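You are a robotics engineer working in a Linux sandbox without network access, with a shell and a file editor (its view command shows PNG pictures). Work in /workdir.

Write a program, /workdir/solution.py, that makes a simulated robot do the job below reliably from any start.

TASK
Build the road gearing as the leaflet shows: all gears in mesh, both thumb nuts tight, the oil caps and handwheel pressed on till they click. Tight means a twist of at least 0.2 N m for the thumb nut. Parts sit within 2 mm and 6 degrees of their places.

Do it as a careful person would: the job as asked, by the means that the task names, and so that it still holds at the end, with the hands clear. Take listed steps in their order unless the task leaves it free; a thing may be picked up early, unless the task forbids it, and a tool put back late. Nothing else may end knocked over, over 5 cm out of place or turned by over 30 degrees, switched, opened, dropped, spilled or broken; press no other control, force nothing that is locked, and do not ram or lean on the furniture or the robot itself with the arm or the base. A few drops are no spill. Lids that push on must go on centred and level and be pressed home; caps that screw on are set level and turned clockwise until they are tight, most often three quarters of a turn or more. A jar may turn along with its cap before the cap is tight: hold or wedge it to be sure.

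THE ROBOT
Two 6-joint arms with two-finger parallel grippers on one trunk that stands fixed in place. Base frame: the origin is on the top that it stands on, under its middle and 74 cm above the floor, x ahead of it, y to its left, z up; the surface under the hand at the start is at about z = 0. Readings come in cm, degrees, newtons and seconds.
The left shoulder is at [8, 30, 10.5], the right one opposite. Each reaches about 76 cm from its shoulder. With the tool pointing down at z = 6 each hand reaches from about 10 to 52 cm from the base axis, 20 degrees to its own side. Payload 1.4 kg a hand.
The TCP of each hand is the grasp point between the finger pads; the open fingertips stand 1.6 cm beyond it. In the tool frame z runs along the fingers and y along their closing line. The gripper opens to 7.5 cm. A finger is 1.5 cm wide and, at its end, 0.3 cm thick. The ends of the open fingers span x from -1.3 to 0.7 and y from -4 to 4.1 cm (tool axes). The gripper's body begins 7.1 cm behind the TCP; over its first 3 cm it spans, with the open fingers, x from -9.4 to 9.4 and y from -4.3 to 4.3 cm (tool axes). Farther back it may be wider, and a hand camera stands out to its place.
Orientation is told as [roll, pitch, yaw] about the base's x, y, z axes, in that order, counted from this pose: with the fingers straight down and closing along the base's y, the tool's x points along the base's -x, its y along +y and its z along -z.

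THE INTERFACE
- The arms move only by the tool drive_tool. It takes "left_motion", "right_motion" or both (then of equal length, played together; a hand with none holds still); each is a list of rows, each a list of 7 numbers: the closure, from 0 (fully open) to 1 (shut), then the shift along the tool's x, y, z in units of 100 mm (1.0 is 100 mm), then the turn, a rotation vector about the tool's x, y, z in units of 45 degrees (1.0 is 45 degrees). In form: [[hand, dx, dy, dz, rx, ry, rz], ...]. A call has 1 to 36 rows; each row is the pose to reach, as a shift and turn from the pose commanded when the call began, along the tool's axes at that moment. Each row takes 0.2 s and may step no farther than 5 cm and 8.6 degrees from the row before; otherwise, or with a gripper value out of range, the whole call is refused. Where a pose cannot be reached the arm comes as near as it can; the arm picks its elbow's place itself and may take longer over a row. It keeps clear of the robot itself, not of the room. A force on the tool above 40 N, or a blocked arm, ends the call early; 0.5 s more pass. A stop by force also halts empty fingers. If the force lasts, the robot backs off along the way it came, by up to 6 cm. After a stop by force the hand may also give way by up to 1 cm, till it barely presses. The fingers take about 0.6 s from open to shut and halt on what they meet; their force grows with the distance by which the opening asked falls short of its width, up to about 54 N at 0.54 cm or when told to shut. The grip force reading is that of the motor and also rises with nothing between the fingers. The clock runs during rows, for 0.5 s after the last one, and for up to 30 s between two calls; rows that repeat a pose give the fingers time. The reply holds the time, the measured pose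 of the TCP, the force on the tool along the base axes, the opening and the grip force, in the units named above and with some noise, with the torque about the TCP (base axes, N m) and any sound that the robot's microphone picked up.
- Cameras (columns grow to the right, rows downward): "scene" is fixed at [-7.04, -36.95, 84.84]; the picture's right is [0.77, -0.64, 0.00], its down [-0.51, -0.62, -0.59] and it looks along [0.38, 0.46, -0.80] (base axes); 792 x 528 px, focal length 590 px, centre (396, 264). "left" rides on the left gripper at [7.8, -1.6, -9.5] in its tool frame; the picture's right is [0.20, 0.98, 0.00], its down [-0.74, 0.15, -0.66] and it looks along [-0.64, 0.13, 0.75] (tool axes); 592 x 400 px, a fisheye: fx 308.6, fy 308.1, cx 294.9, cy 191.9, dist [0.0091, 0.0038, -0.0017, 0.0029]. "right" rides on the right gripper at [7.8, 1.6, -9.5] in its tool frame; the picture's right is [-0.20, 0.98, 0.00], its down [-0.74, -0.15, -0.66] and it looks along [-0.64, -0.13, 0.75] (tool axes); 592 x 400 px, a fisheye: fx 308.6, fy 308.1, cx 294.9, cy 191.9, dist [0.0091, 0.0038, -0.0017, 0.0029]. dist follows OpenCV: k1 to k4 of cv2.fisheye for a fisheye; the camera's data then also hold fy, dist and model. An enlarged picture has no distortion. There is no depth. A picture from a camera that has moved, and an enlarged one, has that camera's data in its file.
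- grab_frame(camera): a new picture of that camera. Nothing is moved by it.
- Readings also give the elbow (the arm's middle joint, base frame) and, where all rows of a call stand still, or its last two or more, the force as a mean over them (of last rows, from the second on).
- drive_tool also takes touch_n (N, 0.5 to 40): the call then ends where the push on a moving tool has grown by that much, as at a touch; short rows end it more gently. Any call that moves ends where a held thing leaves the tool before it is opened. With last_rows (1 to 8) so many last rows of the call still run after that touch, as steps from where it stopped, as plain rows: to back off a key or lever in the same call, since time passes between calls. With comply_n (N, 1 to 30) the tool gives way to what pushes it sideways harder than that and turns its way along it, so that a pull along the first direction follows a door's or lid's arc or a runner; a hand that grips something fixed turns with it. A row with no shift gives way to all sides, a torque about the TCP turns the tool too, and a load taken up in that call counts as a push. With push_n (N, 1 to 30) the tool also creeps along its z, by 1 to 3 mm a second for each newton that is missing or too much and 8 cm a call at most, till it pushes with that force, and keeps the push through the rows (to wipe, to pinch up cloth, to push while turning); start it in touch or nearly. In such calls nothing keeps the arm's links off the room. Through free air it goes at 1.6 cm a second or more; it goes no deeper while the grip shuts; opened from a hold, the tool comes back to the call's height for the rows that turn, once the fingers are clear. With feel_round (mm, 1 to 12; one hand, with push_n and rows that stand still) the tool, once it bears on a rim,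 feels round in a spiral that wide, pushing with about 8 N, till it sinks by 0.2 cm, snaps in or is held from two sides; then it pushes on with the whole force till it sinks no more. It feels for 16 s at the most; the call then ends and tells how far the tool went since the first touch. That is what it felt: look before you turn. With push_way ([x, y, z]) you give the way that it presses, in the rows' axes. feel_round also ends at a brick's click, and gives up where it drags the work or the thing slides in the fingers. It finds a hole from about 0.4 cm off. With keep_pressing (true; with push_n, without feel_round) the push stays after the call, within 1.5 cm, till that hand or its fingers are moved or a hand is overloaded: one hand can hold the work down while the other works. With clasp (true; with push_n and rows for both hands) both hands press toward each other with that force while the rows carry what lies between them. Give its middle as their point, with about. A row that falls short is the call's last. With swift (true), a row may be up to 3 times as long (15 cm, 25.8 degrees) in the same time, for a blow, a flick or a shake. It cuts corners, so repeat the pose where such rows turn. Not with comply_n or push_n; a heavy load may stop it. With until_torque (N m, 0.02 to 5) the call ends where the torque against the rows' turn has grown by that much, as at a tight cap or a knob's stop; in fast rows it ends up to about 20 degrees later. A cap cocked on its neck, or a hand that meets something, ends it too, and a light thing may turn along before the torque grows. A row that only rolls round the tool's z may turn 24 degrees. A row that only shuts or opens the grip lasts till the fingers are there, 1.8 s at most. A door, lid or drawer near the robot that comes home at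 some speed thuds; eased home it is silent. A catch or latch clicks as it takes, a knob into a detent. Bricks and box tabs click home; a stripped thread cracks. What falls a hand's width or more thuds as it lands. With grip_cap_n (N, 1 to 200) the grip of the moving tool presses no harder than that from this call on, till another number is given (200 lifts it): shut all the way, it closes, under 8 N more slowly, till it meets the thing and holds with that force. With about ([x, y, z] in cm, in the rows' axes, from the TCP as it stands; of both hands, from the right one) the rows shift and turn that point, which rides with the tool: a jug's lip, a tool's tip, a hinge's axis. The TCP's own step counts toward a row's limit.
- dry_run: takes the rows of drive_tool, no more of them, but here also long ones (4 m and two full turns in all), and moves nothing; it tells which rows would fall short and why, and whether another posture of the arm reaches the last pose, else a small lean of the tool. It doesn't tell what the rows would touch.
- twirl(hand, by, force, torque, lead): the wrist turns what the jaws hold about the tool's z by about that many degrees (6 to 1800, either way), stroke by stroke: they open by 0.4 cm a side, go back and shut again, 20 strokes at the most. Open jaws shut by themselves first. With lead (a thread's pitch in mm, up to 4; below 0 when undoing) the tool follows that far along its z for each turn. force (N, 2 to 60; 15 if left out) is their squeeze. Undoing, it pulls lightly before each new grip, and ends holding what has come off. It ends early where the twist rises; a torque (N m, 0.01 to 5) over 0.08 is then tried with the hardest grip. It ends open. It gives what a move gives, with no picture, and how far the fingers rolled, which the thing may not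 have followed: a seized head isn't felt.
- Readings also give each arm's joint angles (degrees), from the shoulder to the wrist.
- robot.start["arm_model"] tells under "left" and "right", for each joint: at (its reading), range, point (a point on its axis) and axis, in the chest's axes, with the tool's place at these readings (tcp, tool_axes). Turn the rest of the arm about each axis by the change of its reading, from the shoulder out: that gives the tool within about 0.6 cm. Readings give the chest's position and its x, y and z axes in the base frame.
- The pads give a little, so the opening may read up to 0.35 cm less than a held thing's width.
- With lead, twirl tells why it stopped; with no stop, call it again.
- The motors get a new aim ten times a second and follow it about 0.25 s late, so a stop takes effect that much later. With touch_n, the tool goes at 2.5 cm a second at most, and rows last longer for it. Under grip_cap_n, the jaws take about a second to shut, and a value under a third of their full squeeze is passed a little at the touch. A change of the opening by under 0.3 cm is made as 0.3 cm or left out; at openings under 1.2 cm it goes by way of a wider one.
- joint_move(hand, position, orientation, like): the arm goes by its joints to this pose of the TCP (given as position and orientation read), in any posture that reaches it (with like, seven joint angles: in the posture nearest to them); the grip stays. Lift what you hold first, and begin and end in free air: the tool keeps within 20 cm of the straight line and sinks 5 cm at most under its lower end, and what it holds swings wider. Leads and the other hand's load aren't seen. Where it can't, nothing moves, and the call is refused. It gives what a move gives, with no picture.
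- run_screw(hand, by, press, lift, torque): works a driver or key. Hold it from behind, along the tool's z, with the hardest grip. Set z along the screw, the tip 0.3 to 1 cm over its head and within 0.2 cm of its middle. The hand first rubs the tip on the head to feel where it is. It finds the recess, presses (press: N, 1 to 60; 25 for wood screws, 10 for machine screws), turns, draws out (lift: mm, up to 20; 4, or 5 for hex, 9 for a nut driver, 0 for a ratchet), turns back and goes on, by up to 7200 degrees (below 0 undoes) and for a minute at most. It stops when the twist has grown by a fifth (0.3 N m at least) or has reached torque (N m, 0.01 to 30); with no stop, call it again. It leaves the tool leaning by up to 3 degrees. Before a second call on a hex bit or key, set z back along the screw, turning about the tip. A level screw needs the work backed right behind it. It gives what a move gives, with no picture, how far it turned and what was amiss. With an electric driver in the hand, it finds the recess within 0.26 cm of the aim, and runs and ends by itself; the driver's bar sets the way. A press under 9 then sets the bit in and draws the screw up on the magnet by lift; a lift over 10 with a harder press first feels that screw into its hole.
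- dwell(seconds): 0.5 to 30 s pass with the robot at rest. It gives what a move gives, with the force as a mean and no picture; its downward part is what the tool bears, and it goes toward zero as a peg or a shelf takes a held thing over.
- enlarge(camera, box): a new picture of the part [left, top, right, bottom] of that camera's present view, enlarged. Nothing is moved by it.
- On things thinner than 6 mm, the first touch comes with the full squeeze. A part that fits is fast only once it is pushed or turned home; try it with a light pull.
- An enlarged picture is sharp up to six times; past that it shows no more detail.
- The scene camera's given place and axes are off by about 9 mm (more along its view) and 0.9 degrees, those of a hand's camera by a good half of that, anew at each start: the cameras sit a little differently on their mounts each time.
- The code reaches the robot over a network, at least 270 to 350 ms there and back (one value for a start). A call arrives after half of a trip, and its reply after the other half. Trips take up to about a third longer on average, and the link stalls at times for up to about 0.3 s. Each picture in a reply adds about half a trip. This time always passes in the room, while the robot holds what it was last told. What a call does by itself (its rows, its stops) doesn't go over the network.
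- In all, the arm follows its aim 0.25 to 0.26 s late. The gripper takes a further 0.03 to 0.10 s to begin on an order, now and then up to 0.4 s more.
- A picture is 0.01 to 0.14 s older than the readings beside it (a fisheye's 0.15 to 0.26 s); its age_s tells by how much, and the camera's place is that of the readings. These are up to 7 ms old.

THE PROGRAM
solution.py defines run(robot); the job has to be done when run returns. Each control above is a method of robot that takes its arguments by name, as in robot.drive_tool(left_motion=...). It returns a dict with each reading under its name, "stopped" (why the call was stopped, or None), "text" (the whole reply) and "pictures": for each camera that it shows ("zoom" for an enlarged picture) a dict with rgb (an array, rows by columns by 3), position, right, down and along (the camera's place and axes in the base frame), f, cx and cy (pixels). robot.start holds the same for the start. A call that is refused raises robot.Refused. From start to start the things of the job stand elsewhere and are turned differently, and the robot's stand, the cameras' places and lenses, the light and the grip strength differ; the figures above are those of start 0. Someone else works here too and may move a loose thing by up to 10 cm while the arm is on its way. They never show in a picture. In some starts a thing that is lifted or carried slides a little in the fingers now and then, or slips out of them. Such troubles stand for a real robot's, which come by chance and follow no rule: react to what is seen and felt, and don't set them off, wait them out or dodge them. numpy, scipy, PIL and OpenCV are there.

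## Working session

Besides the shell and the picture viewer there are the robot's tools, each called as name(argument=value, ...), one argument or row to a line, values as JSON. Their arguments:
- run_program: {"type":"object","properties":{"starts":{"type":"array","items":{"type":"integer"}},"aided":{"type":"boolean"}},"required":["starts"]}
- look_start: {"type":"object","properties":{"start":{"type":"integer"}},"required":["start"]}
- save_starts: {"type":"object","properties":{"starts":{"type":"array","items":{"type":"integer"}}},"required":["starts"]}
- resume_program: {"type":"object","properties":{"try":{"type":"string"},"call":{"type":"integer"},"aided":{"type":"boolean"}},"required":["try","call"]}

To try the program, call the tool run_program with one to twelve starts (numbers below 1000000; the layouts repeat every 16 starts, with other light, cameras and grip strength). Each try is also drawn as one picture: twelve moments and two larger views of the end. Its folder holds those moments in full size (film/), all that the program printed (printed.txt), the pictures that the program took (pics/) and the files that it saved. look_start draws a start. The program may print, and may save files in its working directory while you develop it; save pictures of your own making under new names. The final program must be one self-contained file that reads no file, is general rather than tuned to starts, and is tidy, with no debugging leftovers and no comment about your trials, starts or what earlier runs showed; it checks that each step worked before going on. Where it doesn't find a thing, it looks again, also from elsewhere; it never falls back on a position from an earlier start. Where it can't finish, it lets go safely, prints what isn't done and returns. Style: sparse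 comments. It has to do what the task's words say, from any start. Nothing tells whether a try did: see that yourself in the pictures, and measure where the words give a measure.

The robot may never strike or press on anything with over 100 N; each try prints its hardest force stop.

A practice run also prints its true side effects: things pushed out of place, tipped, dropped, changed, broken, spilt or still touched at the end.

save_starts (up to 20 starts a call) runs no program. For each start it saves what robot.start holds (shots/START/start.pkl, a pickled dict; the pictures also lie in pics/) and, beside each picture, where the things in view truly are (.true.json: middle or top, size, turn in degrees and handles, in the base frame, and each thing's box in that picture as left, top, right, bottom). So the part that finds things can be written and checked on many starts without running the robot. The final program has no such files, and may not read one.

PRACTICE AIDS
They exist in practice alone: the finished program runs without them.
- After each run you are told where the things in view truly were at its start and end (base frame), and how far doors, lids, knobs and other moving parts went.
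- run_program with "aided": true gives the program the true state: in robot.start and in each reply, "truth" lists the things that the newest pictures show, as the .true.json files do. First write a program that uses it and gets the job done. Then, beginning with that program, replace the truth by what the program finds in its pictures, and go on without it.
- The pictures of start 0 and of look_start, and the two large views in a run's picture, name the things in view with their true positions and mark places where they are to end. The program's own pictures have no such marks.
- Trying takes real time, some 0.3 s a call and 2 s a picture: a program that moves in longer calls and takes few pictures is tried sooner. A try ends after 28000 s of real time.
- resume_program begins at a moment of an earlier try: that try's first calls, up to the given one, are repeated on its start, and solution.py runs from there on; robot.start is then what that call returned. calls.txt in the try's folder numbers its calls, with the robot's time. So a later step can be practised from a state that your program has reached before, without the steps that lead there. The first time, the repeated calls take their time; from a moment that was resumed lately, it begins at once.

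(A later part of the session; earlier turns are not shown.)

```bash
cd /workdir && sed -n 301,570p src/60_hands.py
```

```text
    costs = (pitch / (35 * DEG)) ** 2 + 4 * np.abs(roll) + 2 * np.abs(askew) + endwise + np.abs(s[:, 3]) * 0.5 + 0.7 * s[:, 4]
    for opening in np.unique(openings):
        some, hand = np.flatnonzero(openings == opening), balls(opening)
        costs[some[(kind.solid.at(T).distance(apply(poses[some], hand[:, :3]), 4.0) - hand[:, 3]).min(1) < 0.03]] = np.inf
    return (a[costs < np.inf] for a in (poses, holds, widths, openings, costs))


def cheapest(plans):
    return min(filter(None, plans), key=lambda plan: plan.cost, default=None)


def best_plan(part, takes, puts):
    """The cheapest grasp that one of the takes shares with a put of the same arm, or None."""
    grasps, plans = grasps_of(part.kind), []
    for take, put in itertools.product(takes, puts):
        cost = take.cost + put.cost + grasps.cost
        k = cost.argmin()
        if take.arm is put.arm and cost[k] < np.inf:
            plans.append(Plan(take.arm, part, take.T, put.T, grasps.width[k], take.poses[k], put.poses[k], cost[k],
                              inv(grasps.G[k]), grasps.width[k] + take.spare + 0.1))
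    return cheapest(plans)


class Hands(Lookout):
    """Takes parts, carries them and puts them down."""

    def takes(self, part, solid):
        for spare in (1.1, 0.6):
            ways = [way_to_hold(arm, part.kind, T, solid, self.way_out(part), spare)
                    for arm in self.arms for T in equivalents(part.kind, part.T)]
            ways = [way for way in ways if way.cost.min() < np.inf]
            if ways:
                break
        return ways

    def way_out(self, part):
        """How far a part must be lifted to come free."""
        on_pin = part.kind not in (AXLE, PINION) and BED.distance(part.centre * [1, 1, 0] + 3 * EZ) < 0.3
        return max(3.0, 11.2 - part.T[2, 3]) if on_pin else 3.0

    def spare_places(self, part):
        """Poses for a part on the bare table, the roomy ones near the bed first."""
        kind, step = part.kind, 12
        known = self.furniture + self.things(part) + sum(map(stand_solid, self.arms), self.fence)
        P = self.cells[::step, ::step][swell(self.bare, -4 * min(kind.extent + 0.5, 4))[::step, ::step]]
        if kind is BRIDGE:
            turns = yaws(45, 360)
        else:
            sets = postures(kind)[kind is CAP:2 if lies(kind, part.T) else 1] or postures(kind)[:1]
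            turns = np.concatenate([poses[::max(len(poses) // 9, 1)] for poses in sets])
        poses = (pose(p=P)[:, None] @ turns).reshape(-1, 4, 4)
        space = known.distance(apply(poses, kind.skin[::3]), 5.0).min(1)
        cost = norm(poses[:, :2, 3]) / 6 - space + 2 * scatter(len(poses))[:, 0]
        poses = list(poses[space > 2.0][np.argsort(cost[space > 2.0])])
        if kind is BRIDGE and self.rest is not None and norm(part.centre - self.rest[:3, 3] - 1.6 * EZ) > 0.6:
            rests = self.rest @ yaws(180, 360) @ pose(p=1.2 * EZ)
            poses = [T for T in rests if self.things(part).distance(apply(T, kind.skin)).min() > 0.5] + poses
        return poses

    def relay(self, part, takes, onward):
        """The best plan to put a part down elsewhere; onward tells what it costs to go on from there."""
        solid, found = self.solid(part), []
        for T in self.spare_places(part)[:120]:
            rest = onward(T)
            if rest < np.inf:
                plan = best_plan(part, takes, [way_to_hold(w.arm, part.kind, T, solid, 3.0, 0.8, w.cost < np.inf) for w in takes])
                if plan:
                    plan.cost = 0.5 * plan.cost + rest + 3
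                    found.append(plan)
            if len(found) == 6:
                break
        return cheapest(found)

    def resting_place(self, arm, part, hold, gap, onward=lambda T: 0):
        """A spare place for a part that is held so, and the tool's pose there."""
        solid, found = self.solid(part), []
        for goal in self.spare_places(part)[:120]:
            poses = goal @ (np.eye(4)[None] if part.kind is BRIDGE else yaws(5, 360)) @ inv(hold)
            poses = poses[(np.abs(poses[:, 2, 1]) < 0.4) & (poses[:, 2, 2] < 0.1)]
            cost = reach_costs(arm, poses, solid, np.full(len(poses), min(gap + 0.8, FULL_GAP)), (0.0, 3.5)) + 2 * poses[:, 2, 2]
            if cost.min(initial=np.inf) < np.inf:
                found.append((0.5 * cost.min() + min(onward(goal), 30), goal, poses[cost.argmin()]))
            if sum(f[0] < 20 for f in found) == 6:
                break
        return min(found, key=lambda f: f[0])[1:] if found else (None, None)

    def rescue(self, part, give, onward=lambda T: 0, without=None):
        """A plan that takes a part from an awkward place by any grasp at all, give nearer to other things than usual."""
        kind, plans = part.kind, []
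        T = equivalents(kind, part.T)[0]
        poses, holds, widths, openings, costs = odd_grasps(kind, T, 0.7 - give)
        lift, solid = hover_lift(kind, T, poses, self.way_out(part) - 1), self.solid(part, without).widened(-give)
        for arm in self.arms:
            cost = costs + 2 * reach_costs(arm, poses, solid, openings, (0.0, lift, lift / 2), give)
            for k in (k for k in np.argsort(cost)[:3] if cost[k] < np.inf):
                goal, place = self.resting_place(arm, part, holds[k], widths[k], onward)
                if goal is not None:
                    plans.append(Plan(arm, part, T, goal, widths[k], poses[k], place, cost[k], holds[k], openings[k]))
                    break
        return cheapest(plans)

    def unblock(self, part, give):
        """A plan that moves away a loose neighbour which keeps the fingers from a part, or None."""
        def gap_to(other, T=None):
            return other.kind.solid.at(other.T if T is None else T).distance(part.centre, 12.0)
        for other in sorted((p for p in self.parts if p is not part and not p.seat and gap_to(p) < 7), key=gap_to):
            if self.takes(part, self.solid(part, other)) or part.kind is not BRIDGE and self.rescue(part, give, without=other):
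                def onward(T):
                    return 0 if gap_to(other, T) > 8 else np.inf
                plan = self.relay(other, self.takes(other, self.solid(other)), onward)
                if plan:
                    return plan
        return None

    def plan(self, parts, seat):
        """The next move that brings one of the parts toward the seat, or None."""
        kind, takes, puts = seat.kind, {}, {}
        for part in parts:
            solid = self.solid(part)
            takes[part] = self.takes(part, solid)
            puts[part] = [way_to_hold(arm, kind, seat.T, solid, seat.entry - seat.z + 1.5, 0.8, grasps_of(kind).pitch > -50) for arm in self.arms]

        def onward(part, T):
            plan = best_plan(part, [way_to_hold(w.arm, kind, T, self.solid(part), 3.0, 1.1, w.cost < np.inf) for w in puts[part]], puts[part])
            return plan.cost if plan else np.inf
        best = cheapest(best_plan(part, takes[part], puts[part]) for part in parts)
        if best:
            best.seat = seat
            if best.cost < 8 or best.part.moves >= 2:
                return best
        for part in sorted(filter(takes.get, parts), key=lambda p: p.moves):
            best = cheapest((best, self.relay(part, takes[part], functools.partial(onward, part))))
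            if best:
                return best
        for give, part in itertools.product((0.0, 0.15, 0.3), parts):
            best = kind is not BRIDGE and self.rescue(part, give, functools.partial(onward, part)) or self.unblock(part, give)
            if best:
                log('RESCUE', give, best.part.kind.name, 'opening', best.opening, 'width', best.width)
                return best
        return None

    def fetch(self, plan):
        """Takes the part as planned. False if a closer look calls for a new plan."""
        arm, part, kind = plan.arm, plan.part, plan.part.kind
        lift = hover_lift(kind, part.T, plan.pick, self.way_out(part) - 1) * EZ
        while arm.slack(arm.inverse(shifted(plan.pick, lift + 0.5 * EZ))) > 3 * DEG and lift[2] < self.way_out(part):
            lift = lift + 0.5 * EZ
        arm.opening = min(plan.opening, FULL_GAP)
        self.go(arm, arm.inverse(shifted(plan.pick, lift)))
        known = part.sure
        self.recheck(arm, part)
        pick = carried_over(kind, plan.start, part.T, plan.pick)
        if part.kind is not kind or not known and norm(pick[:3, 3] - plan.pick[:3, 3]) > 0.7:
            return False
        arm.approach(shifted(pick, lift - 0.7 * EZ), PAD, 0.12, 2)
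        for touch in (9, 13):
            stopped = arm.sink(pick, 1.0, touch_n=touch)
            if norm(arm.T[:3, 3] - pick[:3, 3]) < 0.18:
                break
        log('  descent', arm.T[:3, 3] - pick[:3, 3], 'F', arm.get('contact_force'))
        if stopped == UNREACHED and norm(arm.T[:3, 3] - pick[:3, 3]) > 0.3:
            arm.shunned.append(arm.inverse(pick))
            raise Trouble(f'the {kind.name} is out of reach')
        if norm(arm.T[:3, 3] - pick[:3, 3]) < 0.5:
            arm.grip(0, 200 if kind is BRIDGE else 30)
        log('  gap', arm.gap, 'of', plan.width, 'force', arm.get('finger_force'), arm.get('contact_force'))
        if abs(arm.gap - plan.width + 0.1) > 0.38:
            arm.grip(plan.opening)
            arm.lift(lift[2])
            self.forget(part)
            raise Trouble(f'the fingers missed the {kind.name}')
        # The closing fingers centre the part between them.
        arm.load, arm.held_gap, arm.hold = part, arm.gap, inv(arm.T) @ pick @ plan.hold
        arm.hold[1, 3] -= (inv(arm.T) @ pick)[1, 3]
        if kind.wheels:
            arm.hold = arm.hold @ pose(spin(EZ, heading((inv(arm.T @ arm.hold) @ part.T)[:3, 0])))
        part.moves += 1
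        arm.lift(lift[2])
        return True

    def study_hold(self, arm):
        """Measures how the load sits in the fingers."""
        part, kind = arm.load, arm.load.kind
        view = self.close_view(arm, kind, arm.T @ arm.hold, 1.2)
        tool, best = view.T @ inv(arm.mount()), None
        for slack in (1.0, 3.0):
            fit = locate(view, kind, tool @ arm.hold, slack * np.array([0.4, 0.1, 0.4, 0.02, 0.08, 0.02]),
                         slack * np.array([0.15, 0.06, 0.12, 0.012, 0.05, 0.012]), self.blocker(view, part), tool[:3, :3], int(700 * slack))
            best = fit if best is None or fit.score > best.score + 0.05 else best
            if best.score > 0.45:
                break
        note('hold', view, kind, best)
        log('  hold', best.score, 'foot', (inv(tool) @ best.T)[:3, 3] - arm.hold[:3, 3], 'turn', rotvec((inv(tool) @ best.T @ inv(arm.hold))[:3, :3]) / DEG)
        if best.score > 0.22:
            arm.hold = inv(tool) @ best.T

    def aimed(self, arm, T, like, mate=None):
        """The tool pose near like that holds the load at T; mate is the heading wanted for one of its teeth."""
        kind, held = arm.load.kind, like @ arm.hold
        if kind is BRIDGE:
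            return T @ inv(arm.hold)
        R = aligning(held[:3, 2], T[:3, 2]) @ held[:3, :3]
        if mate is not None:
            R = spin(EZ, wrap(mate - heading(R[:, 0]), 2 * np.pi / kind.wheels[0][0])) @ R
        return pose(R, T[:3, 3]) @ inv(arm.hold)

    def lower(self, arm, T, within, touches=(7, 10, 12)):
        """Lowers the load till the tool is at T or it bears on something. Gives the height that is left."""
        for k, touch in enumerate(touches):
            arm.sink(shifted(T, -(0.25 + 0.3 * k) * EZ), 0.35, touch_n=touch, learn=0, rest=2)
            left = ((arm.T - T) @ arm.hold)[2, 3]
            log('  lower', ((arm.T - T) @ arm.hold)[:3, 3], 'F', arm.get('contact_force'), 'M', arm.get('moment'))
            if left < within:
                break
        return left

    def wiggle(self, arm, T, radius):
        """Rubs the load round in a spiral, turning it to and fro, while the tool aims at T."""
        a, foot = np.linspace(0, 1, 60), (T @ arm.hold)[:3, 3]
        size = radius * np.sin(np.pi * a) ** 0.5
        poses = turned(T, foot, EZ, size * np.sin(6 * np.pi * a) / max(arm.load.kind.extent, 3))
        arm.trace(np.concatenate([[arm.T], shifted(poses, size[:, None] * ring(4 * np.pi * a))]), pace=0.25, learn=0)

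    def rise(self, arm):
        """Lifts the hand and its load straight up till they are clear."""
        poses = shifted(arm.T, np.arange(0, 10, 0.5)[:, None] * EZ)
        Q = arm.inverse(poses @ inv(arm.fix))
        Q = Q[np.cumprod(arm.slack(Q) > DEG) > 0]
        best = np.minimum(room(arm, Q, self.solid(), arm.gap, True), 1.0).argmax() if len(Q) else 0
        if best:
            arm.lift(0.5 * best)

    def open_wide(self, arm):
        solid = self.solid()
        arm.grip(next((gap for gap in (FULL_GAP, 6.0, 4.5) if room(arm, arm.q[None], solid, gap)[0] > 0.3), arm.opening))

    def let_go(self, arm, T, lift=3.0):
        """Opens the fingers from the load, which is taken to stay at T, and lifts them clear."""
        part, arm.load = arm.load, None
        part.T = T
        arm.command = arm.command @ twist(0.6 * untwist(inv(arm.command) @ arm.reading()))
        arm.drive([arm.command] * 2)
        arm.grip(arm.gap + 1.0)
        arm.lift(hover_lift(part.kind, T, arm.T, lift))

    def set_down(self, arm, goal, like):
        part = arm.load
        self.go(arm, arm.inverse(shifted(like, hover_lift(part.kind, goal, like, 3.0) * EZ)))
        self.study_hold(arm)
        T = self.aimed(arm, goal, like)
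        arm.approach(shifted(T, 0.9 * EZ), PAD, 0.2, 2)
        self.lower(arm, T, 0.05, (5, 7))
        part.sure = False
        self.let_go(arm, shifted(goal, ((arm.T - T) @ arm.hold)[:3, 3] * [1, 1, 0]))

    def put_away(self, arm):
        """Frees a hand of its load on some spare place."""
        goal, place = self.resting_place(arm, arm.load, arm.hold, arm.gap)
        if goal is None:
            raise Trouble(f'there is no place for the {arm.load.kind.name}')
        self.set_down(arm, goal, place)
```

```bash
cd /workdir && cat src/70_job.py
```

```text
# ---------------------------------------------------------------- the job

THREAD_START, THREAD_LEAD, TIGHT = 9.3, 0.125, 0.3
FINGERTIP = np.array([0.03, 0.0, TIP])


def leaflet_seats():
    """The seats in the leaflet's order."""
    return ([Seat(PINION, BUSH_Y[0], 2.06, 3.6)] + [Seat(AXLE, y, 2.0, 3.6) for y in BUSH_Y[1:]]
            + [Seat(SHORT, BUSH_Y[2], 3.6, 8.5), Seat(TALL, BUSH_Y[3], 3.6, 8.5)]
            + [Seat(kind, y, z, 8.5) for kind, y, z in zip((DOUBLE, DOUBLE, FINAL), BUSH_Y[1:], (3.6, 4.6, 5.6))]
            + [Seat(PILLAR, y, 2.6, STUD_TOP) for y in STUD_Y] + [Seat(BRIDGE, 0.0, 7.8, 10.15)]
            + [Seat(NUT, y, THREAD_START, STUD_TOP) for y in STUD_Y]
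            + [Seat(WHEEL, BUSH_Y[0], 9.3, 10.2)] + [Seat(CAP, y, 8.73, 9.28) for y in BUSH_Y[1:]])


def slanted(T):
    return T[2, 2] > -np.cos(32 * DEG)


def about_seat(seat, G, turn, z):
    """Tool poses for the grasp G on a seat's part, turned and at the height z."""
    return pose(spin(EZ, turn), np.multiply.outer(z, EZ) + seat.y * EY) @ G


class Job(Hands):
    """Builds the gearing seat by seat."""

    def __init__(self, robot):
        super().__init__(robot)
        self.seats, self.tooth = leaflet_seats(), 0.0

    def loose(self, kind):
        return [p for p in self.parts if p.kind is kind and not p.seat]

    def complete(self, seat):
        troubles = 0
        for _ in range(30):
            try:
                if seat.part is None:
                    self.advance(seat)
                elif seat.kind is NUT:
                    self.screw(seat)
                elif seat.kind in (WHEEL, CAP):
                    self.press(seat)
                else:
                    seat.done = True
            except (Trouble, ValueError, self.robot.Refused) as why:
                log('TROUBLE', why, '' if isinstance(why, Trouble) else traceback.format_exc())
                troubles += 1
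                self.recover(seat)
                if troubles == 8:
                    raise Trouble(str(why)) from why
            if seat.done:
                for arm in self.arms:
                    arm.shunned, arm.caution = [], CAUTION
                return
        raise Trouble(f'the {seat.kind.name} could not be brought to its place')

    def advance(self, seat):
        """Makes one move toward filling a seat."""
        kind, parts = seat.kind, self.loose(seat.kind)
        unsure = [p for p in parts if lies(kind, p.T) and not p.sure]
        if not parts and kind not in self.missing():
            for double in self.loose(RIVAL[kind]):
                if not self.loose(kind):
                    double.sure = False
                    self.inspect(double)
        elif not parts:
            self.search(kind)
            if kind in self.missing():
                raise Trouble(f'the {kind.name} is not to be found')
        elif unsure:
            self.inspect(unsure[0])
        else:
            plan = self.plan(parts, seat)
            if plan is None:
                self.forget(parts[0])
                raise Trouble(f'there is no way to take the {kind.name}')
            log('MOUNT' if plan.seat else 'RELAY', plan.part.kind.name, seat.y, plan.arm.name, 'cost', plan.cost, 'from', plan.part.centre, 'to', plan.goal[:3, 3], 'slant', np.arccos(-np.array([plan.pick[2, 2], plan.place[2, 2]]).clip(-1, 1)) / DEG, 't', self.robot.t)
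            if not self.fetch(plan):
                return
            if plan.seat:
                self.insert(plan)
            else:
                self.set_down(plan.arm, plan.goal, plan.place)

    def insert(self, plan):
        """Puts the load into its seat."""
        arm, part, seat, like = plan.arm, plan.part, plan.seat, plan.place
        kind, up = seat.kind, seat.entry - seat.z
        points = [[0, y, 0] for y in STUD_Y] if kind is BRIDGE else [[0, 0, 0]]
        mate = (12 * (-np.pi / 2 - self.tooth) - np.pi) / 28 + np.pi / 2 if kind in (DOUBLE, FINAL) else None
        if kind is NUT:
            G = inv(seat.T) @ like
            start, end = self.stroke(arm, seat, G, (0.0, up + 1.5))
            like = about_seat(seat, G, start, seat.z)
        self.go(arm, arm.inverse(shifted(like, (up + 1.5) * EZ)))
        arm.clicked = False
        for attempt in range(8 if slanted(like) else 4):
            self.sight(arm)
            self.study_hold(arm)
            T = self.aimed(arm, seat.T, like, mate)
            if not room(arm, arm.inverse(T)[None], self.solid(), arm.gap)[0] > -0.35:
                raise Trouble(f'the {kind.name} has shifted too far in the fingers')
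            if slanted(like) and attempt > 1:
                T = shifted(T, 0.17 * ring(2.4 * attempt))
            if kind is BRIDGE:
                arm.approach(shifted(T, (up + 0.5) * EZ), apply(arm.hold, points), tries=1)
                self.sight(arm)
            arm.approach(shifted(T, (up + 0.3) * EZ), apply(arm.hold, points))
            log('  at', apply(arm.T @ arm.hold, points) - apply(seat.T, points))
            if self.start_thread(arm, seat, T, start - end, attempt) if kind is NUT else self.engage(arm, T, up, attempt):
                break
            arm.move(shifted(T, (up + 0.9) * EZ), pace=1.0, learn=0)
        else:
            raise Trouble(f'the {kind.name} does not go on')
        self.let_go(arm, seat.T @ pose(spin(EZ, heading((arm.T @ arm.hold)[:3, 0]))), up + 1.5)
        self.confirm(arm, seat, part)
        seat.done = arm.clicked and kind in (WHEEL, CAP)

    def engage(self, arm, T, up, attempt):
        """Lowers the load into its seat, wiggling it where it catches. True if it got there."""
        within = min(0.4 * up, 0.42)
        if slanted(T) and self.peck(arm, shifted(T, up * EZ)) < 0.33:
            return False
        left = self.lower(arm, T, within)
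        for radius in (0.25 + 0.05 * attempt, 0.35 + 0.05 * attempt):
            if left > within:
                self.wiggle(arm, shifted(T, (left - 0.35) * EZ), radius)
                left = self.lower(arm, T, within)
        return left <= within

    def peck(self, arm, T):
        """Pushes the load plumb down at T, where a slanted hand would else slide off. Gives how deep it sank."""
        arm.sink(shifted(T, -0.2 * EZ), 0.25, learn=0)
        log('  touch', ((arm.T - T) @ arm.hold)[:3, 3], arm.get('contact_force'))
        arm.lean(arm.read_joints(arm.command), arm.hold[:3, 3], np.minimum(np.arange(1, 9) * 0.4, 2.4))
        log('  peck', ((arm.T - T) @ arm.hold)[:3, 3], arm.get('contact_force'))
        return ((T - arm.T) @ arm.hold)[2, 3]

    def confirm(self, arm, seat, part):
        """Looks whether a part sits in its seat. One that doesn't counts as loose again."""
        kind, seat.part, part.seat = seat.kind, None, None
        for again in (False, True):
            if again:
                arm = self.stand_over(part.centre, 24 if kind is BRIDGE else 16, shun=(arm.T @ arm.mount())[:3, 3])
            self.open_wide(arm)
            self.sight(arm)
            view = self.close_view(arm, kind, part.T, 1.5)
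            blocked = self.blocker(view, part)
            fit = locate(view, kind, part.T, [0.2, 0.2, 1.0 if again else 0.6, 0, 0, 0], [0.08, 0.08, 0.5, 0.04, 0.04, 0.003], blocked)
            off, tilt = fit.T[:3, 3] - seat.T[:3, 3], angle_between(fit.T[:3, 2], EZ)
            note('placed', view, kind, fit)
            log('  placed', off, 'tilt', tilt / DEG, fit.score)
            if fit.score > kind.likely and norm(off[:2]) < 0.35 and (-0.9 if kind is NUT else -0.4) < off[2] < 0.35 and tilt * max(kind.extent, 4) < 0.45:
                break
        else:
            if fit.score <= kind.likely and kind.extent < 2:
                fit = locate(view, kind, part.T, [0.6, 0.6, 0.8, 0.45, 0.45, 0], [0.4, 0.4, 0.6, 0.3, 0.3, 0.003], blocked, effort=5000)
                note('cocked', view, kind, fit)
            part.T, part.sure = fit.T, False
            if fit.score <= kind.likely:
                self.forget(part)
            raise Trouble(f'the {kind.name} is not in its place')
        seat.part, part.seat = part, seat
        part.T = seat.T if kind is BRIDGE else seat.T @ pose(spin(EZ, heading(fit.T[:3, 0])), (kind is NUT) * off[2] * EZ)
        if kind in (PINION, DOUBLE):
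            self.tooth = heading(fit.T[:3, 0]) + (tooth_phase(view, fit.T, kind, kind.wheels[1], blocked)[0] if kind is DOUBLE else 0)
        return arm, fit.T

    def stroke(self, arm, seat, G, lifts):
        """The turns between which an arm can go farthest round a nut with the grasp G, clockwise."""
        turns = around(72)
        poses = about_seat(seat, G, turns, np.full(72, seat.z - 0.7 * (seat.part is not None)))
        free = reach_costs(arm, poses, self.solid(seat.part), np.full(72, 3.7), lifts) < np.inf
        steady = np.abs(np.diff(arm.inverse(poses), axis=0, append=arm.inverse(poses[:1]))).max(1) < 20 * DEG
        runs = [np.cumprod(np.roll(free & np.roll(free, -1) & steady, -k)).sum() for k in range(72)]
        if not max(runs):
            raise Trouble(f'the {arm.name} hand cannot turn the {seat.kind.name}')
        return turns[np.argmax(runs)] + min(max(runs), 48) * turns[1], turns[np.argmax(runs)]

    def start_thread(self, arm, seat, T, by, attempt):
        """Sets the nut on its stud and turns it. True if the thread then holds against a light pull."""
        G = inv(seat.T) @ T
        self.lower(arm, T, 0.0, (5,))
        if attempt:
            self.wiggle(arm, shifted(arm.T, -0.3 * EZ), 0.15 + 0.05 * attempt)
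        z = (arm.T @ arm.hold)[2, 3]
        arm.trace(about_seat(seat, G, np.linspace(0, -by, 100), np.full(100, min(z, seat.z + 0.1) - 0.3)), pace=2, learn=0, rest=2)
        before = arm.T
        arm.move(shifted(before, 0.8 * EZ), pace=0.4, learn=0, rest=2)
        risen = (arm.T - before)[2, 3]
        log('  thread', z, (before @ arm.hold)[:3, 3] - seat.T[:3, 3], 'risen', risen, arm.get('contact_force'))
        if risen < 0.3:
            arm.move(before, pace=0.4, learn=0)
        else:
            arm.trace(about_seat(seat, G, np.linspace(-by, 0, 100), np.full(100, seat.entry + 0.8)), pace=2)
        return risen < 0.3

    def screw(self, seat):
        """Runs a nut down its stud stroke by stroke, and tightens it."""
        part, grasps, options = seat.part, grasps_of(NUT), []
        for arm, k in itertools.product(self.arms, np.flatnonzero((np.abs(grasps.pitch) <= 24) & (grasps.cost == 0))):
            with contextlib.suppress(Trouble):
                start, end = self.stroke(arm, seat, grasps.G[k], (0.0, 0.7, 3.5))
                options.append((start - end - abs(grasps.pitch[k]) * 2 * DEG, arm, grasps.G[k], start, end))
        if not options:
            raise Trouble('no hand can turn the thumb nut')
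        _, arm, G, start, end = max(options, key=lambda o: o[0])
        log('SCREW', arm.name, (start - end) / DEG, 'slant', np.arccos(min(-G[2, 2], 1)) / DEG, 't', self.robot.t)
        arm.opening = 3.7
        self.go(arm, arm.inverse(about_seat(seat, G, (start + end) / 2, part.T[2, 3] + 2.8)))
        self.sight(arm)
        z, middle, tight = part.T[2, 3], (start + end) / 2, False

        def swing(to, pace=2, sunk=0.0, **options):
            """Turns the tool about the stud. Gives why it stopped, if it did, and the turn that it has then."""
            def turn():
                return middle + wrap(heading((arm.T @ inv(G))[:3, 0]) - middle)
            return arm.trace(about_seat(seat, G, np.linspace(turn(), to, 100), np.full(100, z - sunk)), pace, **options), turn()
        arm.move(about_seat(seat, G, middle, z), pace=1.0, touch_n=8)
        for _ in range(int(12 * 2 * np.pi / (start - end))):
            swing(start)
            arm.grip(0, 30)
            if abs(arm.gap - NUT.width(1)) > 0.4:
                break
            stopped, turn = swing(end, sunk=0.15, learn=0, until_torque=0.15, rest=2)
            z = max(z - THREAD_LEAD * (start - turn) / (2 * np.pi), 8.6)
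            log('  stroke', (start - turn) / DEG, z, (arm.T @ inv(G))[:3, 3] - [0, seat.y, 0], 'F', arm.get('contact_force'), 'M', arm.get('moment'))
            arm.grip(3.7)
            if stopped:
                swing(middle + 15 * DEG)
                tight = self.tighten(arm, about_seat(seat, G, middle + 15 * DEG, z), seat)
            if tight:
                break
        arm.grip(3.7)
        arm.lift(3.0)
        part.T = pose(p=[0, seat.y, z])
        self.confirm(arm, seat, part)
        seat.done = tight and part.T[2, 3] < 8.85

    def tighten(self, arm, T, seat):
        """Twists a nut with the hardest grip from the tool pose T on. True if it takes the torque of a tight one."""
        def swing(a, b, **options):
            arm.trace(turned(T, seat.y * EY, EZ, -np.linspace(a, b, 30) * DEG), 0.3, learn=0, **options)
        arm.grip(0, 200)
        peak = 0.0
        for turn in range(4, 36, 4):
            swing(turn - 4, turn, rest=3)
            peak = max(peak, arm.get('moment')[2])
            log('  tighten', arm.get('moment'), arm.get('finger_force'))
            if peak > TIGHT + 0.07:
                break
        swing(turn, turn - 2)
        arm.grip(3.7)
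        return peak > TIGHT

    def press(self, seat):
        """Pushes a part home with the fingertips, harder and harder till it clicks."""
        part, options = seat.part, []
        A = grid(around(24), np.arange(-12, 13, 6) * DEG, np.array([-8, 0, 8]) * DEG)
        R = spin(EZ, A[:, 0]) @ spin(EY, A[:, 1]) @ spin(EX, A[:, 2]) @ DOWN
        poses = pose(R, apply(seat.T, seat.kind.height * EZ) - R @ FINGERTIP)
        for arm in self.arms:
            cost = reach_costs(arm, poses, self.solid(part), np.full(len(R), 0.5), (0.0, 2.5))
            for k in np.flatnonzero(cost < np.inf):
                q = arm.inverse(poses[k])
                strain = arm.strain(q, FINGERTIP, -30 * EZ)
                if arm.slack(q + strain) > 3 * DEG:
                    options.append((cost[k] + (norm(strain) + norm(A[k, 1:]) ** 2 / (8 * DEG)) / (8 * DEG), arm, poses[k]))
        if not options:
            raise Trouble(f'no hand can press on the {seat.kind.name}')
        cost, arm, T = min(options, key=lambda o: o[0])
        log('PRESS', seat.kind.name, arm.name, cost, 't', self.robot.t)
        arm.opening = 3.0
        self.go(arm, arm.inverse(shifted(T, 2.5 * EZ)))
        self.sight(arm)
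        arm.grip(0.5, 60)
        arm.approach(shifted(T, 0.5 * EZ), FINGERTIP, 0.08)
        arm.sink(shifted(T, -0.2 * EZ), 0.3, learn=0, rest=2)
        q, arm.clicked = arm.read_joints(arm.command), False
        for force in range(4, 37, 4):
            stopped = arm.lean(q, FINGERTIP, [force - 3, force - 2, force - 1, force, force, force])
            off = apply(arm.T, FINGERTIP) - apply(T, FINGERTIP)
            log('  lean', force, off, arm.get('contact_force'), arm.clicked)
            if stopped or arm.clicked or norm(off[:2]) > 0.5:
                break
        if not stopped:
            arm.lean(q, FINGERTIP, np.linspace(force, 0, 8))
        arm.move(shifted(T, 2.5 * EZ), learn=0)
        seat.presses += force == 36
        self.confirm(arm, seat, part)
        seat.done = arm.clicked or seat.presses == 2

    def recover(self, seat):
        """Gets the hands free and clear after a step that went wrong."""
        for arm in self.arms:
            with contextlib.suppress(Trouble, ValueError, self.robot.Refused):
                part, arm.load = arm.load, None
                if part:
                    arm.grip(0)
                    part.T = arm.T @ arm.hold
                if part and arm.gap > arm.held_gap - 0.5:
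                    arm.load = part
                elif arm.opening == 0:
                    arm.grip(arm.gap + 1.2)
                self.rise(arm)
                if arm.load:
                    self.put_away(arm)
                elif part and part.kind is seat.kind and norm(part.T[:2, 3] - seat.T[:2, 3]) < 1:
                    part.T = seat.T
                    self.confirm(arm, seat, part)
                elif part:
                    self.forget(part)

    def build(self):
        try:
            if self.cells is None:
                self.survey()
            for seat in self.seats:
                if not seat.done:
                    self.complete(seat)
        except (Trouble, ValueError, self.robot.Refused) as why:
            log('FAILED', traceback.format_exc())
            print(f'Stopped, as {why}. Not done:', ', '.join(seat.kind.name for seat in self.seats if not seat.done))
        for arm in self.arms:
            with contextlib.suppress(Trouble, ValueError, self.robot.Refused):
                self.park(arm)


def run(robot):
    Job(robot).build()
```

```bash
cd /workdir && cat src/57_chart.py src/58_bench.py
```

```text
# ---------------------------------------------------------------- charts of the table

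def ramp(x, level, width):
    return np.clip((x - level) / width + 0.5, 0, 1)


def swell(mask, cells):
    size = 2 * int(round(abs(cells))) + 1
    shape = cv2.getStructuringElement(cv2.MORPH_ELLIPSE, (size, size))
    return (cv2.dilate if cells > 0 else cv2.erode)(np.uint8(mask), shape) > 0


class Chart:
    """A picture laid out on the level plane through middle."""

    def __init__(self, view, middle, half, step):
        marks = np.arange(-int(half / step), int(half / step) + 1) * step
        self.view, self.middle, self.step, self.n = view, np.array(middle, float), step, len(marks)
        self.P = self.middle + np.stack([*np.meshgrid(marks, marks), np.zeros((self.n, self.n))], -1)
        uv, blur = view.project(self.P), 0.35 * step * view.scale(self.middle)
        self.seen = view.shows(uv) & (apply(inv(view.T), self.P)[..., 2] > 1)
        self.rgb = view.sample(uv, cv2.GaussianBlur(view.img, (0, 0), max(blur, 0.4)))
        self.shows = {}

    def sort_colours(self, plain):
        """Tells the materials by their colour against the table's, which most of the plain cells show."""
        c = np.log(self.rgb + 10) @ np.float32([[1 / 3, 1, 0], [1 / 3, -1, 1], [1 / 3, 0, -1]])
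        plain = plain & self.seen if (plain & self.seen).sum() > 50 else np.ones_like(plain)
        base = usual = np.median(c[plain], 0)
        for width in (0.25, 0.15):
            weight = np.float32(plain & (norm((c - base) * [0.5, 1.5, 1.5]) < width))[..., None]
            small = cv2.resize(np.dstack([c * weight, weight]), None, fx=0.25, fy=0.25, interpolation=cv2.INTER_AREA)
            sums = cv2.resize(cv2.GaussianBlur(small, (0, 0), 1.5 / self.step), (self.n, self.n))
            base = (sums[..., :3] + 0.01 * usual) / (sums[..., 3:] + 0.01)
        light, a, b = np.moveaxis(c - base, -1, 0)
        red, green = ramp(a - 0.6 * b, 0.28, 0.1), ramp(-a, 0.25, 0.06) * ramp(-b, -0.25, 0.1)
        self.shows = dict(red=red, green=green, yellow=ramp(b, 0.15, 0.08) * (1 - red), bright=ramp(light, 0.7, 0.15) * (1 - green),
                          gold=ramp(b + 0.25 * light, 0.3, 0.08) * ramp(light, -0.2, 0.2),
                          grey=ramp(-0.8 * a - 0.6 * b, 0.11, 0.05) * (1 - green),
                          wood=ramp(light, 0.15, 0.08) * ramp(-np.hypot(a, b), -0.13, 0.05),
                          bare=ramp(-np.hypot(a, b), -0.1, 0.05) * ramp(-np.abs(light + 0.05), -0.25, 0.15))

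    def stamp(self, solid, grow=0.0):
        """The cells that a solid hides."""
        mask, eye = np.zeros((self.n, self.n), np.uint8), self.view.T[:3, 3]
        for X in solid.corners():
            X = eye + (X - eye) * (self.middle[2] - eye[2]) / np.minimum(X[:, 2:] - eye[2], -2.0)
            cells = np.clip(4 * (X - self.P[0, 0])[:, :2] / self.step, -3e4, 3e4)
            cv2.fillConvexPoly(mask, cv2.convexHull(cells.round().astype(np.int32)), 1, shift=2)
        return swell(mask, grow / self.step)

    def scan(self, layers, turns):
        """Slides layers of (solid, evidence) over the chart in each of the turns. Gives the best area of evidence and its pose."""
        best = -np.inf, None
        for T in shifted(turns, self.middle * [1, 1, 0]):
            total = sum(cv2.filter2D(np.float32(evidence * self.seen), -1, np.float32(self.stamp(solid.at(T))), borderType=cv2.BORDER_CONSTANT)
                        for solid, evidence in layers) * self.step ** 2
            if total.max() > best[0]:
                best = total.max(), shifted(T, self.P.reshape(-1, 3)[total.argmax()] - self.middle)
        return best


def yaws(step, last=180, first=0):
    return pose(spin(EZ, np.arange(first, last, step) * DEG))


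# ---------------------------------------------------------------- what lies on the bench

BED_MARKS = Solid([drum(1.19, 2.6, 3.6, 0, y) for y in BUSH_Y] + [drum(0.4, 2.6, STUD_TOP, 0, y) for y in STUD_Y]
                  + [drum(0.6, 2.6, 3.0, x, y) for x, y, _ in BOLTS])
BED = Solid([slab([0, 0, 0.95], [5.4, 15.8, 0.95]), slab([0, 0, 1.3], [*PLATE[:2], 1.3])]) + BED_MARKS
TABLE = Solid([slab([0, 0, -10], [200, 200, 10])])
REST = Solid([slab([0, 0, 0.15], [0.75, 10, 0.15])] + [slab([0, y, 0.6], [2, 0.7, 0.6]) for y in (-10.2, 10.2)])
LEAN = pose(spin(EY, 35 * DEG))
LEAFLET = (Solid([slab([0.5, 0, 15], [0.5, 21, 15])]).at(LEAN)
           + Solid([slab([x, 0, (x - 1.5) * 0.7], [1.5, 21, (x - 1.5) * 0.7]) for x in np.arange(4.5, 18, 3)]))


def sheet_at(z, half):
    return Solid([slab([0, 0, z], [*half[:2], 0])])


def find_bed(view, middle, half, turns):
    """The bed's pose, roughly, where a view puts it."""
    chart = Chart(view, [*middle[:2], PLATE[2]], half, 0.5)
    area, T = chart.scan([(sheet_at(PLATE[2], PLATE), 2 * ramp(redness(chart.rgb), 0.2, 0.1) - 1)], turns)
    return T if area > 40 else None


def lies(kind, T):
    return kind is BRIDGE or abs(T[2, 2]) < 0.9


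def is_long(kind, T):
    """Whether a lying part is long enough to rest on other things with one end."""
    return kind.extent > 3 and lies(kind, T)


def long_axes(kind, T):
    """Level axes with x along a lying part."""
    return spin(EZ, heading(T[:3, 1 if kind is BRIDGE else 2])) if lies(kind, T) else np.eye(3)


def reversed_pose(kind, T):
    return turned(T, apply(T, kind.middle), EZ, np.pi)


def touch_down(kind, T, way, solid):
    """Slides a part along a rising way, and tips a long one, to the lowest pose in which it rests on the solid."""
    steps, solid, best = np.arange(-3, 4, 0.05)[:, None] * way / way[2], solid.widened(-0.35), (np.inf, T)
    for drop in np.arange(-1.0, 1.01, 0.2) if is_long(kind, T) else [0.0]:
        S = turned(T, apply(T, kind.middle), long_axes(kind, T)[:, 1], drop / kind.extent)
        clear = solid.distance(apply(S, kind.skin) + steps[:, None], 0.5).min(1) > -0.02
        if clear.any():
            best = min(best, (steps[clear.argmax(), 2] + 0.1 * abs(drop), shifted(S, steps[clear.argmax()])), key=lambda b: b[0])
    return best[1]


@functools.cache
def postures(kind):
    """Sets of poses, round the origin, in which a part may come to rest."""
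    if kind is BRIDGE:
        return [yaws(3) @ pose(p=[0, -kind.middle[1], 0.6])]
    sets = [np.eye(4)[None]]
    for tilt in (101.7, 70) if kind is PINION else () if kind in (DOUBLE, FINAL, WHEEL, NUT) else (90,):
        T = pose(spin(EY, tilt * DEG)) @ pose(p=-kind.middle)
        T = shifted(T, -apply(T, kind.skin)[:, 2].min() * EZ)
        sets.append(yaws(10 if kind.height > 4 else 20, 180 if kind.two_ended else 360) @ T)
    return sets


class Bench:
    """What is known of the table: the furniture, the parts, and where it was seen to be bare."""

    def __init__(self, robot):
        self.robot, self.arms = robot, [Arm(robot, 'left'), Arm(robot, 'right')]
        self.parts, self.furniture, self.marks = [], BED, BED_MARKS
        self.decks = [(PLATE[2], sheet_at(PLATE[2], PLATE))]
        self.scene = self.block = self.rest = self.cells = self.bare = None
        self.fence, self.last_seen, self.refuted = Solid([]), {}, []

    def things(self, *without):
        carried = [a.load for a in self.arms]
        return sum((p.kind.solid.at(p.T) for p in self.parts if p not in without and p not in carried), Solid([]))

    def solid(self, *without):
        return TABLE + self.fence + self.furniture + self.things(*without)

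    def robot_solid(self):
        return sum((arm_solid(a) + stand_solid(a) for a in self.arms), Solid([]))

    def blocker(self, view, part=None):
        """The function that tells which world points would hide a part from a view."""
        solid, arm = TABLE + self.furniture + self.things(part), view.arm
        if arm is None:
            return lambda X: solid.distance(X, 0.05) < -0.05
        tool = view.T @ inv(arm.mount())
        if arm.load not in (None, part):
            solid += arm.load.kind.solid.at(tool @ arm.hold)
        return lambda X: (solid.distance(X, 0.05) < -0.05) | in_fingers(apply(inv(tool), X), arm.gap, 0.05)

    def missing(self):
        """The kinds of which too few are known. One of two look-alikes stands in for the other."""
        spare = {kind: sum(p.kind is kind for p in self.parts) - n for kind, n in KIT.items()}
        return [kind for kind, n in spare.items() if n < 0 and n + max(spare.get(RIVAL.get(kind), 0), 0) < 0]

    def was_refuted(self, kind, T):
        return any(p.kind is kind and lies(kind, p.T) == lies(kind, T) and norm(p.centre - apply(T, kind.middle)) < 1.5 for p in self.refuted)

    def in_range(self, P):
        x, y, _ = np.moveaxis(apply(inv(self.arms[0].station), P), -1, 0)
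        return (x > -1) & (x < 62) & (np.abs(y) < 53)

    def scene_view(self, X=None, margin=0.0):
        """The scene camera's picture, or an enlarged one of the points X."""
        if X is None:
            view = View(self.robot.grab_frame(camera='scene')['pictures']['scene'])
        else:
            uv, size = self.scene.project(X), np.array([self.scene.w, self.scene.h])
            pad = margin * self.scene.scale(np.mean(X, 0))
            box = [*np.clip(uv.min(0) - pad, 0, size - 30), *np.clip(uv.max(0) + pad, 30, size)]
            view = View(self.robot.enlarge(camera='scene', box=[int(b) for b in box])['pictures']['zoom'])
        if self.scene is not None:
            view.T = self.scene.T
            view.hidden = view.cover(self.robot_solid(), 0.8 * view.scale(0 * EZ))
        return view

    def find_station(self):
        """Finds the bed, and by it where the robot and the scene camera stand in the world. False if too little of it shows."""
        self.scene = self.scene_view()
        self.scene.T, self.scene.hidden[:] = self.scene.read, 0
        rough = find_bed(self.scene, [30, 0], 45, yaws(5))
        if rough is None:
            return False
        view, fits = self.scene_view(apply(rough, grid([-6, 6], [-17, 17], [PLATE[2]]))), []
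        view.hidden[:] = 0
        for turn in yaws(180, 360):
            view.T = inv(rough @ turn) @ self.scene.read
            J = np.stack([untwist(inv(view.T) @ twist(1e-4 * d) @ view.T) / 1e-4 for d in np.diag([1, 1, 0, 0, 0, 3 * DEG])], 1)
            fits.append(sight_bed(view, np.diag([1, 1, 1.5, DEG, DEG, DEG]) ** 2 + J @ J.T, [30, 20, 16, 12, 9, 7, 4, 2.5, 2], rough=16))
        fit = max(fits, key=lambda f: f.count)
        log('station', [f.support for f in fits])
        # Taken the wrong way round, the bed matches all but its bushes.
        if fit.support < 0.74:
            return False
        self.scene.T = fit.T
        bed = self.scene.read @ inv(self.scene.T)
        for arm in self.arms:
            arm.station = inv(pose(spin(EZ, heading(bed[:3, 0])), bed[:3, 3] * [1, 1, 0]))
        return True

    def chart(self, view, middle=(0, 0, 0), half=64, step=0.25):
        """A chart of what a view shows beside the known things."""
        chart = Chart(view, middle, half, step)
        covered = chart.stamp(self.furniture, 0.35)
        chart.seen &= ~chart.stamp(self.things() + self.marks, 0.25) & self.in_range(chart.P)
        chart.sort_colours(~covered)
        chart.open = chart.seen & ~covered
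        chart.shows['red'] *= ~chart.stamp(BED, 0.6)
        chart.shows['yellow'] *= np.where(covered, chart.shows['gold'], 1)
        return chart

    def find_leaflet(self):
        view, ahead = self.scene_view(), heading(self.arms[0].station[:3, 0]) / DEG
        chart = self.chart(view, apply(self.arms[0].station, [45, 0, 0]), 45, 0.4)
        paper = chart.shows['grey'] - chart.shows['bare']
        area, T = chart.scan([(Solid([slab([0, 0, 1], [0, 21, 1])]).at(LEAN), paper), (Solid([slab([-0.8, 0, 0], [0.8, 21, 0])]), -paper)],
                             yaws(2, ahead + 31, ahead - 30))
        if area > 45:
            self.furniture, self.marks = self.furniture + LEAFLET.at(T), self.marks + LEAFLET.at(T)

    def find_block(self, view, enlarged):
        """Finds the block with the axles and pillars, if most of it shows."""
        chart = self.chart(view, 2 * EZ, 64, 0.4)
        area, T = chart.scan([(sheet_at(2, BLOCK.half), (chart.shows['wood'] - 0.5 * chart.shows['bare']) * chart.open)], yaws(4))
        if area < 40:
            return
        self.last_seen[AXLE] = T[:3, 3]
        close = enlarged(apply(T, grid([-12.5, 12.5], [-6, 6], [0, 7])), 2.5)
        if close is None:
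            return
        fit = max((locate(close, BLOCK, T @ turn, [2, 2, 0, 0, 0, 0.08], [1.5, 1.5, 0.01, 0.001, 0.001, 0.1], self.blocker(close), effort=1500)
                   for turn in yaws(180, 360)), key=lambda f: f.score)
        shown = close.shows(close.project(apply(fit.T, grid(np.linspace(-12, 12, 13), np.linspace(-6, 6, 7), [2])))).mean()
        log('block', area, fit.T[:2, 3], heading(fit.T[:3, 0]) / DEG, fit.score, 'shown', shown)
        note('block', close, None, fit)
        if shown > 0.75 and fit.score > 0.3:
            self.block = fit.T
            self.furniture, self.marks = self.furniture + BLOCK.solid.at(fit.T), self.marks + BLOCK.marks.at(fit.T)
            self.decks.append((2.0, sheet_at(2, BLOCK.half).at(fit.T)))
            self.parts += [Part(kind, pose(p=p)) for kind, feet in ((AXLE, BLOCK.axles), (PILLAR, BLOCK.pillars)) for p in apply(fit.T, feet)]

    def find_rest(self, view, enlarged):
        """Finds the bridge and, near it, the wooden rest on which it comes."""
        self.find_parts(view, enlarged, [BRIDGE])
        for bridge in (p for p in self.parts if p.kind is BRIDGE):
            chart = self.chart(enlarged(bridge.centre[None], 22) or view, bridge.centre * [1, 1, 0], 22, 0.15)
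            area, T = chart.scan([(REST, (chart.shows['wood'] - chart.shows['bare']) * chart.open)], yaws(3))
            self.rest = T if area > 12 else pose(long_axes(BRIDGE, bridge.T) @ spin(EZ, np.pi / 2), bridge.centre * [1, 1, 0])
            self.furniture += REST.at(self.rest)
            bridge.T = touch_down(BRIDGE, bridge.T, view.T[:3, 3] - bridge.centre, self.solid(bridge))
            log('rest', area, T[:2, 3], heading(T[:3, 0]) / DEG)

    def explore(self, view, enlarged):
        """Identifies what a view shows beside the known things, at first only the block; enlarged(points, margin) gives closer pictures."""
        kinds = () if self.block is None else KIT
        if self.block is None:
            self.find_block(view, enlarged)
        elif self.rest is None:
            self.find_rest(view, enlarged)
        self.find_parts(view, enlarged, kinds)

    def find_parts(self, view, enlarged, kinds):
        chart = self.chart(view)
        self.cells, bare = chart.P, swell(chart.open & (chart.shows['bare'] > 0.3), 1) & chart.open
        self.bare = bare if self.bare is None else self.bare | bare
        odd = chart.seen & (sum(chart.shows[c] for c in {c for kind in kinds for c in kind.colours}) > 0.5)
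        count, labels = cv2.connectedComponents(np.uint8(swell(swell(odd, -1), 2)))
        blobs = [chart.P[(labels == k) & odd] for k in range(1, count)]
        for X in sorted((X for X in blobs if 0.8 < len(X) * chart.step ** 2 < 150), key=lambda X: norm(X.mean(0)))[:25]:
            if not set(kinds) & set(self.missing()):
                break
            middle = (X.min(0) + X.max(0)) / 2
            half = max(norm(X - middle).max() + 3, 7)
            close = enlarged(middle[None], half)
            for _ in range(0 if close is None else 4):
                part = self.identify(close, X, middle, half, kinds)
                if part is None:
                    break
                self.parts.append(part)

    def identify(self, view, X, middle, half, kinds):
        """The part that best explains what is still unknown near the table points X, or None."""
        chart = self.chart(view, middle, half, 0.1)
        blob = np.zeros((chart.n, chart.n), bool)
        blob[tuple(np.clip((X - chart.P[0, 0])[:, 1::-1] / chart.step + 0.5, 0, chart.n - 1).astype(int).T)] = True
        blob, eye = swell(blob, 8) & chart.seen, view.T[:3, 3]
        odd = blob & (sum(chart.shows[c] for c in ('red', 'green', 'yellow', 'grey')) > 0.5)
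        level = next((z for z, top in self.decks if (chart.stamp(top) & odd).sum() > 0.85 * odd.sum()), 0.0)
        kinds = [k for k in kinds if k not in (AXLE, PILLAR) or k in self.missing()]
        matches = {k: np.max([chart.shows[c] for c in k.colours], 0) * blob for k in kinds}
        plain, guesses = chart.shows['bare'] * chart.open, []

        def likeness(kind, T):
            """How well the part's outline at T holds its colours in and keeps them out."""
            inner, whole = chart.stamp(kind.matt.at(T)), chart.stamp(kind.solid.at(T), 0.1)
            if not inner.any() or view.shows(view.project(chart.P[inner])).mean() < 0.8:
                return 0.0
            lit = matches[kind] * (1 - chart.shows['yellow'] + chart.shows['gold']).clip(0, 1)
            return float(((matches[kind] - plain)[inner].sum() - 1.5 * lit[swell(whole, 5) & ~whole].sum()) / inner.sum())
        for kind in (k for k in kinds if matches[k].sum() * chart.step ** 2 > 0.7):
            for turns in postures(kind):
                area, T = chart.scan([(kind.matt, matches[kind] - plain)], turns)
                guesses.append((likeness(kind, T) + 0.1 * np.log(max(area, 0.1)), shifted(T, (eye - T[:3, 3]) * level / eye[2]), kind))
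        guesses = sorted((g for g in guesses if g[0] > 0.3 and (view.arm or not self.was_refuted(g[2], g[1]))), key=lambda g: -g[0])[:6]
        best, merit = None, 0.55
        for weight, T, kind in (g for g in guesses if g[0] > guesses[0][0] - 0.4):
            fit = self.fit_loose(view, kind, T, (0.4, 0.1), self.blocker(view), True)
            worth = fit.score + 0.5 * likeness(kind, fit.T) - 0.12 * (kind is not PINION and lies(kind, T) != (kind in (CAP, BRIDGE)))
            log('    guess', kind.name, 'lies' if lies(kind, T) else '', weight, fit.score, worth)
            note('guess', view, kind, fit)
            if fit.score > 0.28 and worth > merit and self.things().distance(apply(fit.T, kind.middle)) > 0:
                best, merit = Part(kind, fit.T), worth
        if best and (is_long(best.kind, best.T) or self.furniture.distance(apply(best.T, best.kind.skin)).min() < -0.6):
            best.T = touch_down(best.kind, best.T, eye - best.centre, self.solid())
        log('  found', best and best.kind.name, best.centre if best else middle, merit)
        note('identify', chart, best, guesses)
        return best

    def fit_loose(self, view, kind, T, reach, blocked, unsure=False):
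        """Fits a loose part within reach (level, plumb) of T; if its posture is unsure, also reversed and leaning."""
        level, plumb = reach
        starts, span, doubt = [T], [level, level, 0, 0, 0, 0], [level, level, plumb, 0.01, 0.01, 0.001]
        axes, centre = long_axes(kind, T), apply(T, kind.middle)
        if kind is BRIDGE:
            span[5], doubt[2:] = 0.05, [0.5, 0.25, 0.04, 0.1]
            starts += [turned(T, centre, axes[:, 0], roll) for roll in (-0.4, 0.4) if unsure]
        elif lies(kind, T):
            span[5], doubt[5] = 0.2, 0.2
            if is_long(kind, T):
                span[4], doubt[2], doubt[4] = 0.2 * unsure, 0.3, 0.15
        if unsure and lies(kind, T) and not kind.two_ended:
            starts += [reversed_pose(kind, S) for S in starts]
        return max((locate(view, kind, S, span, doubt, blocked, axes) for S in starts), key=lambda f: f.score)
```

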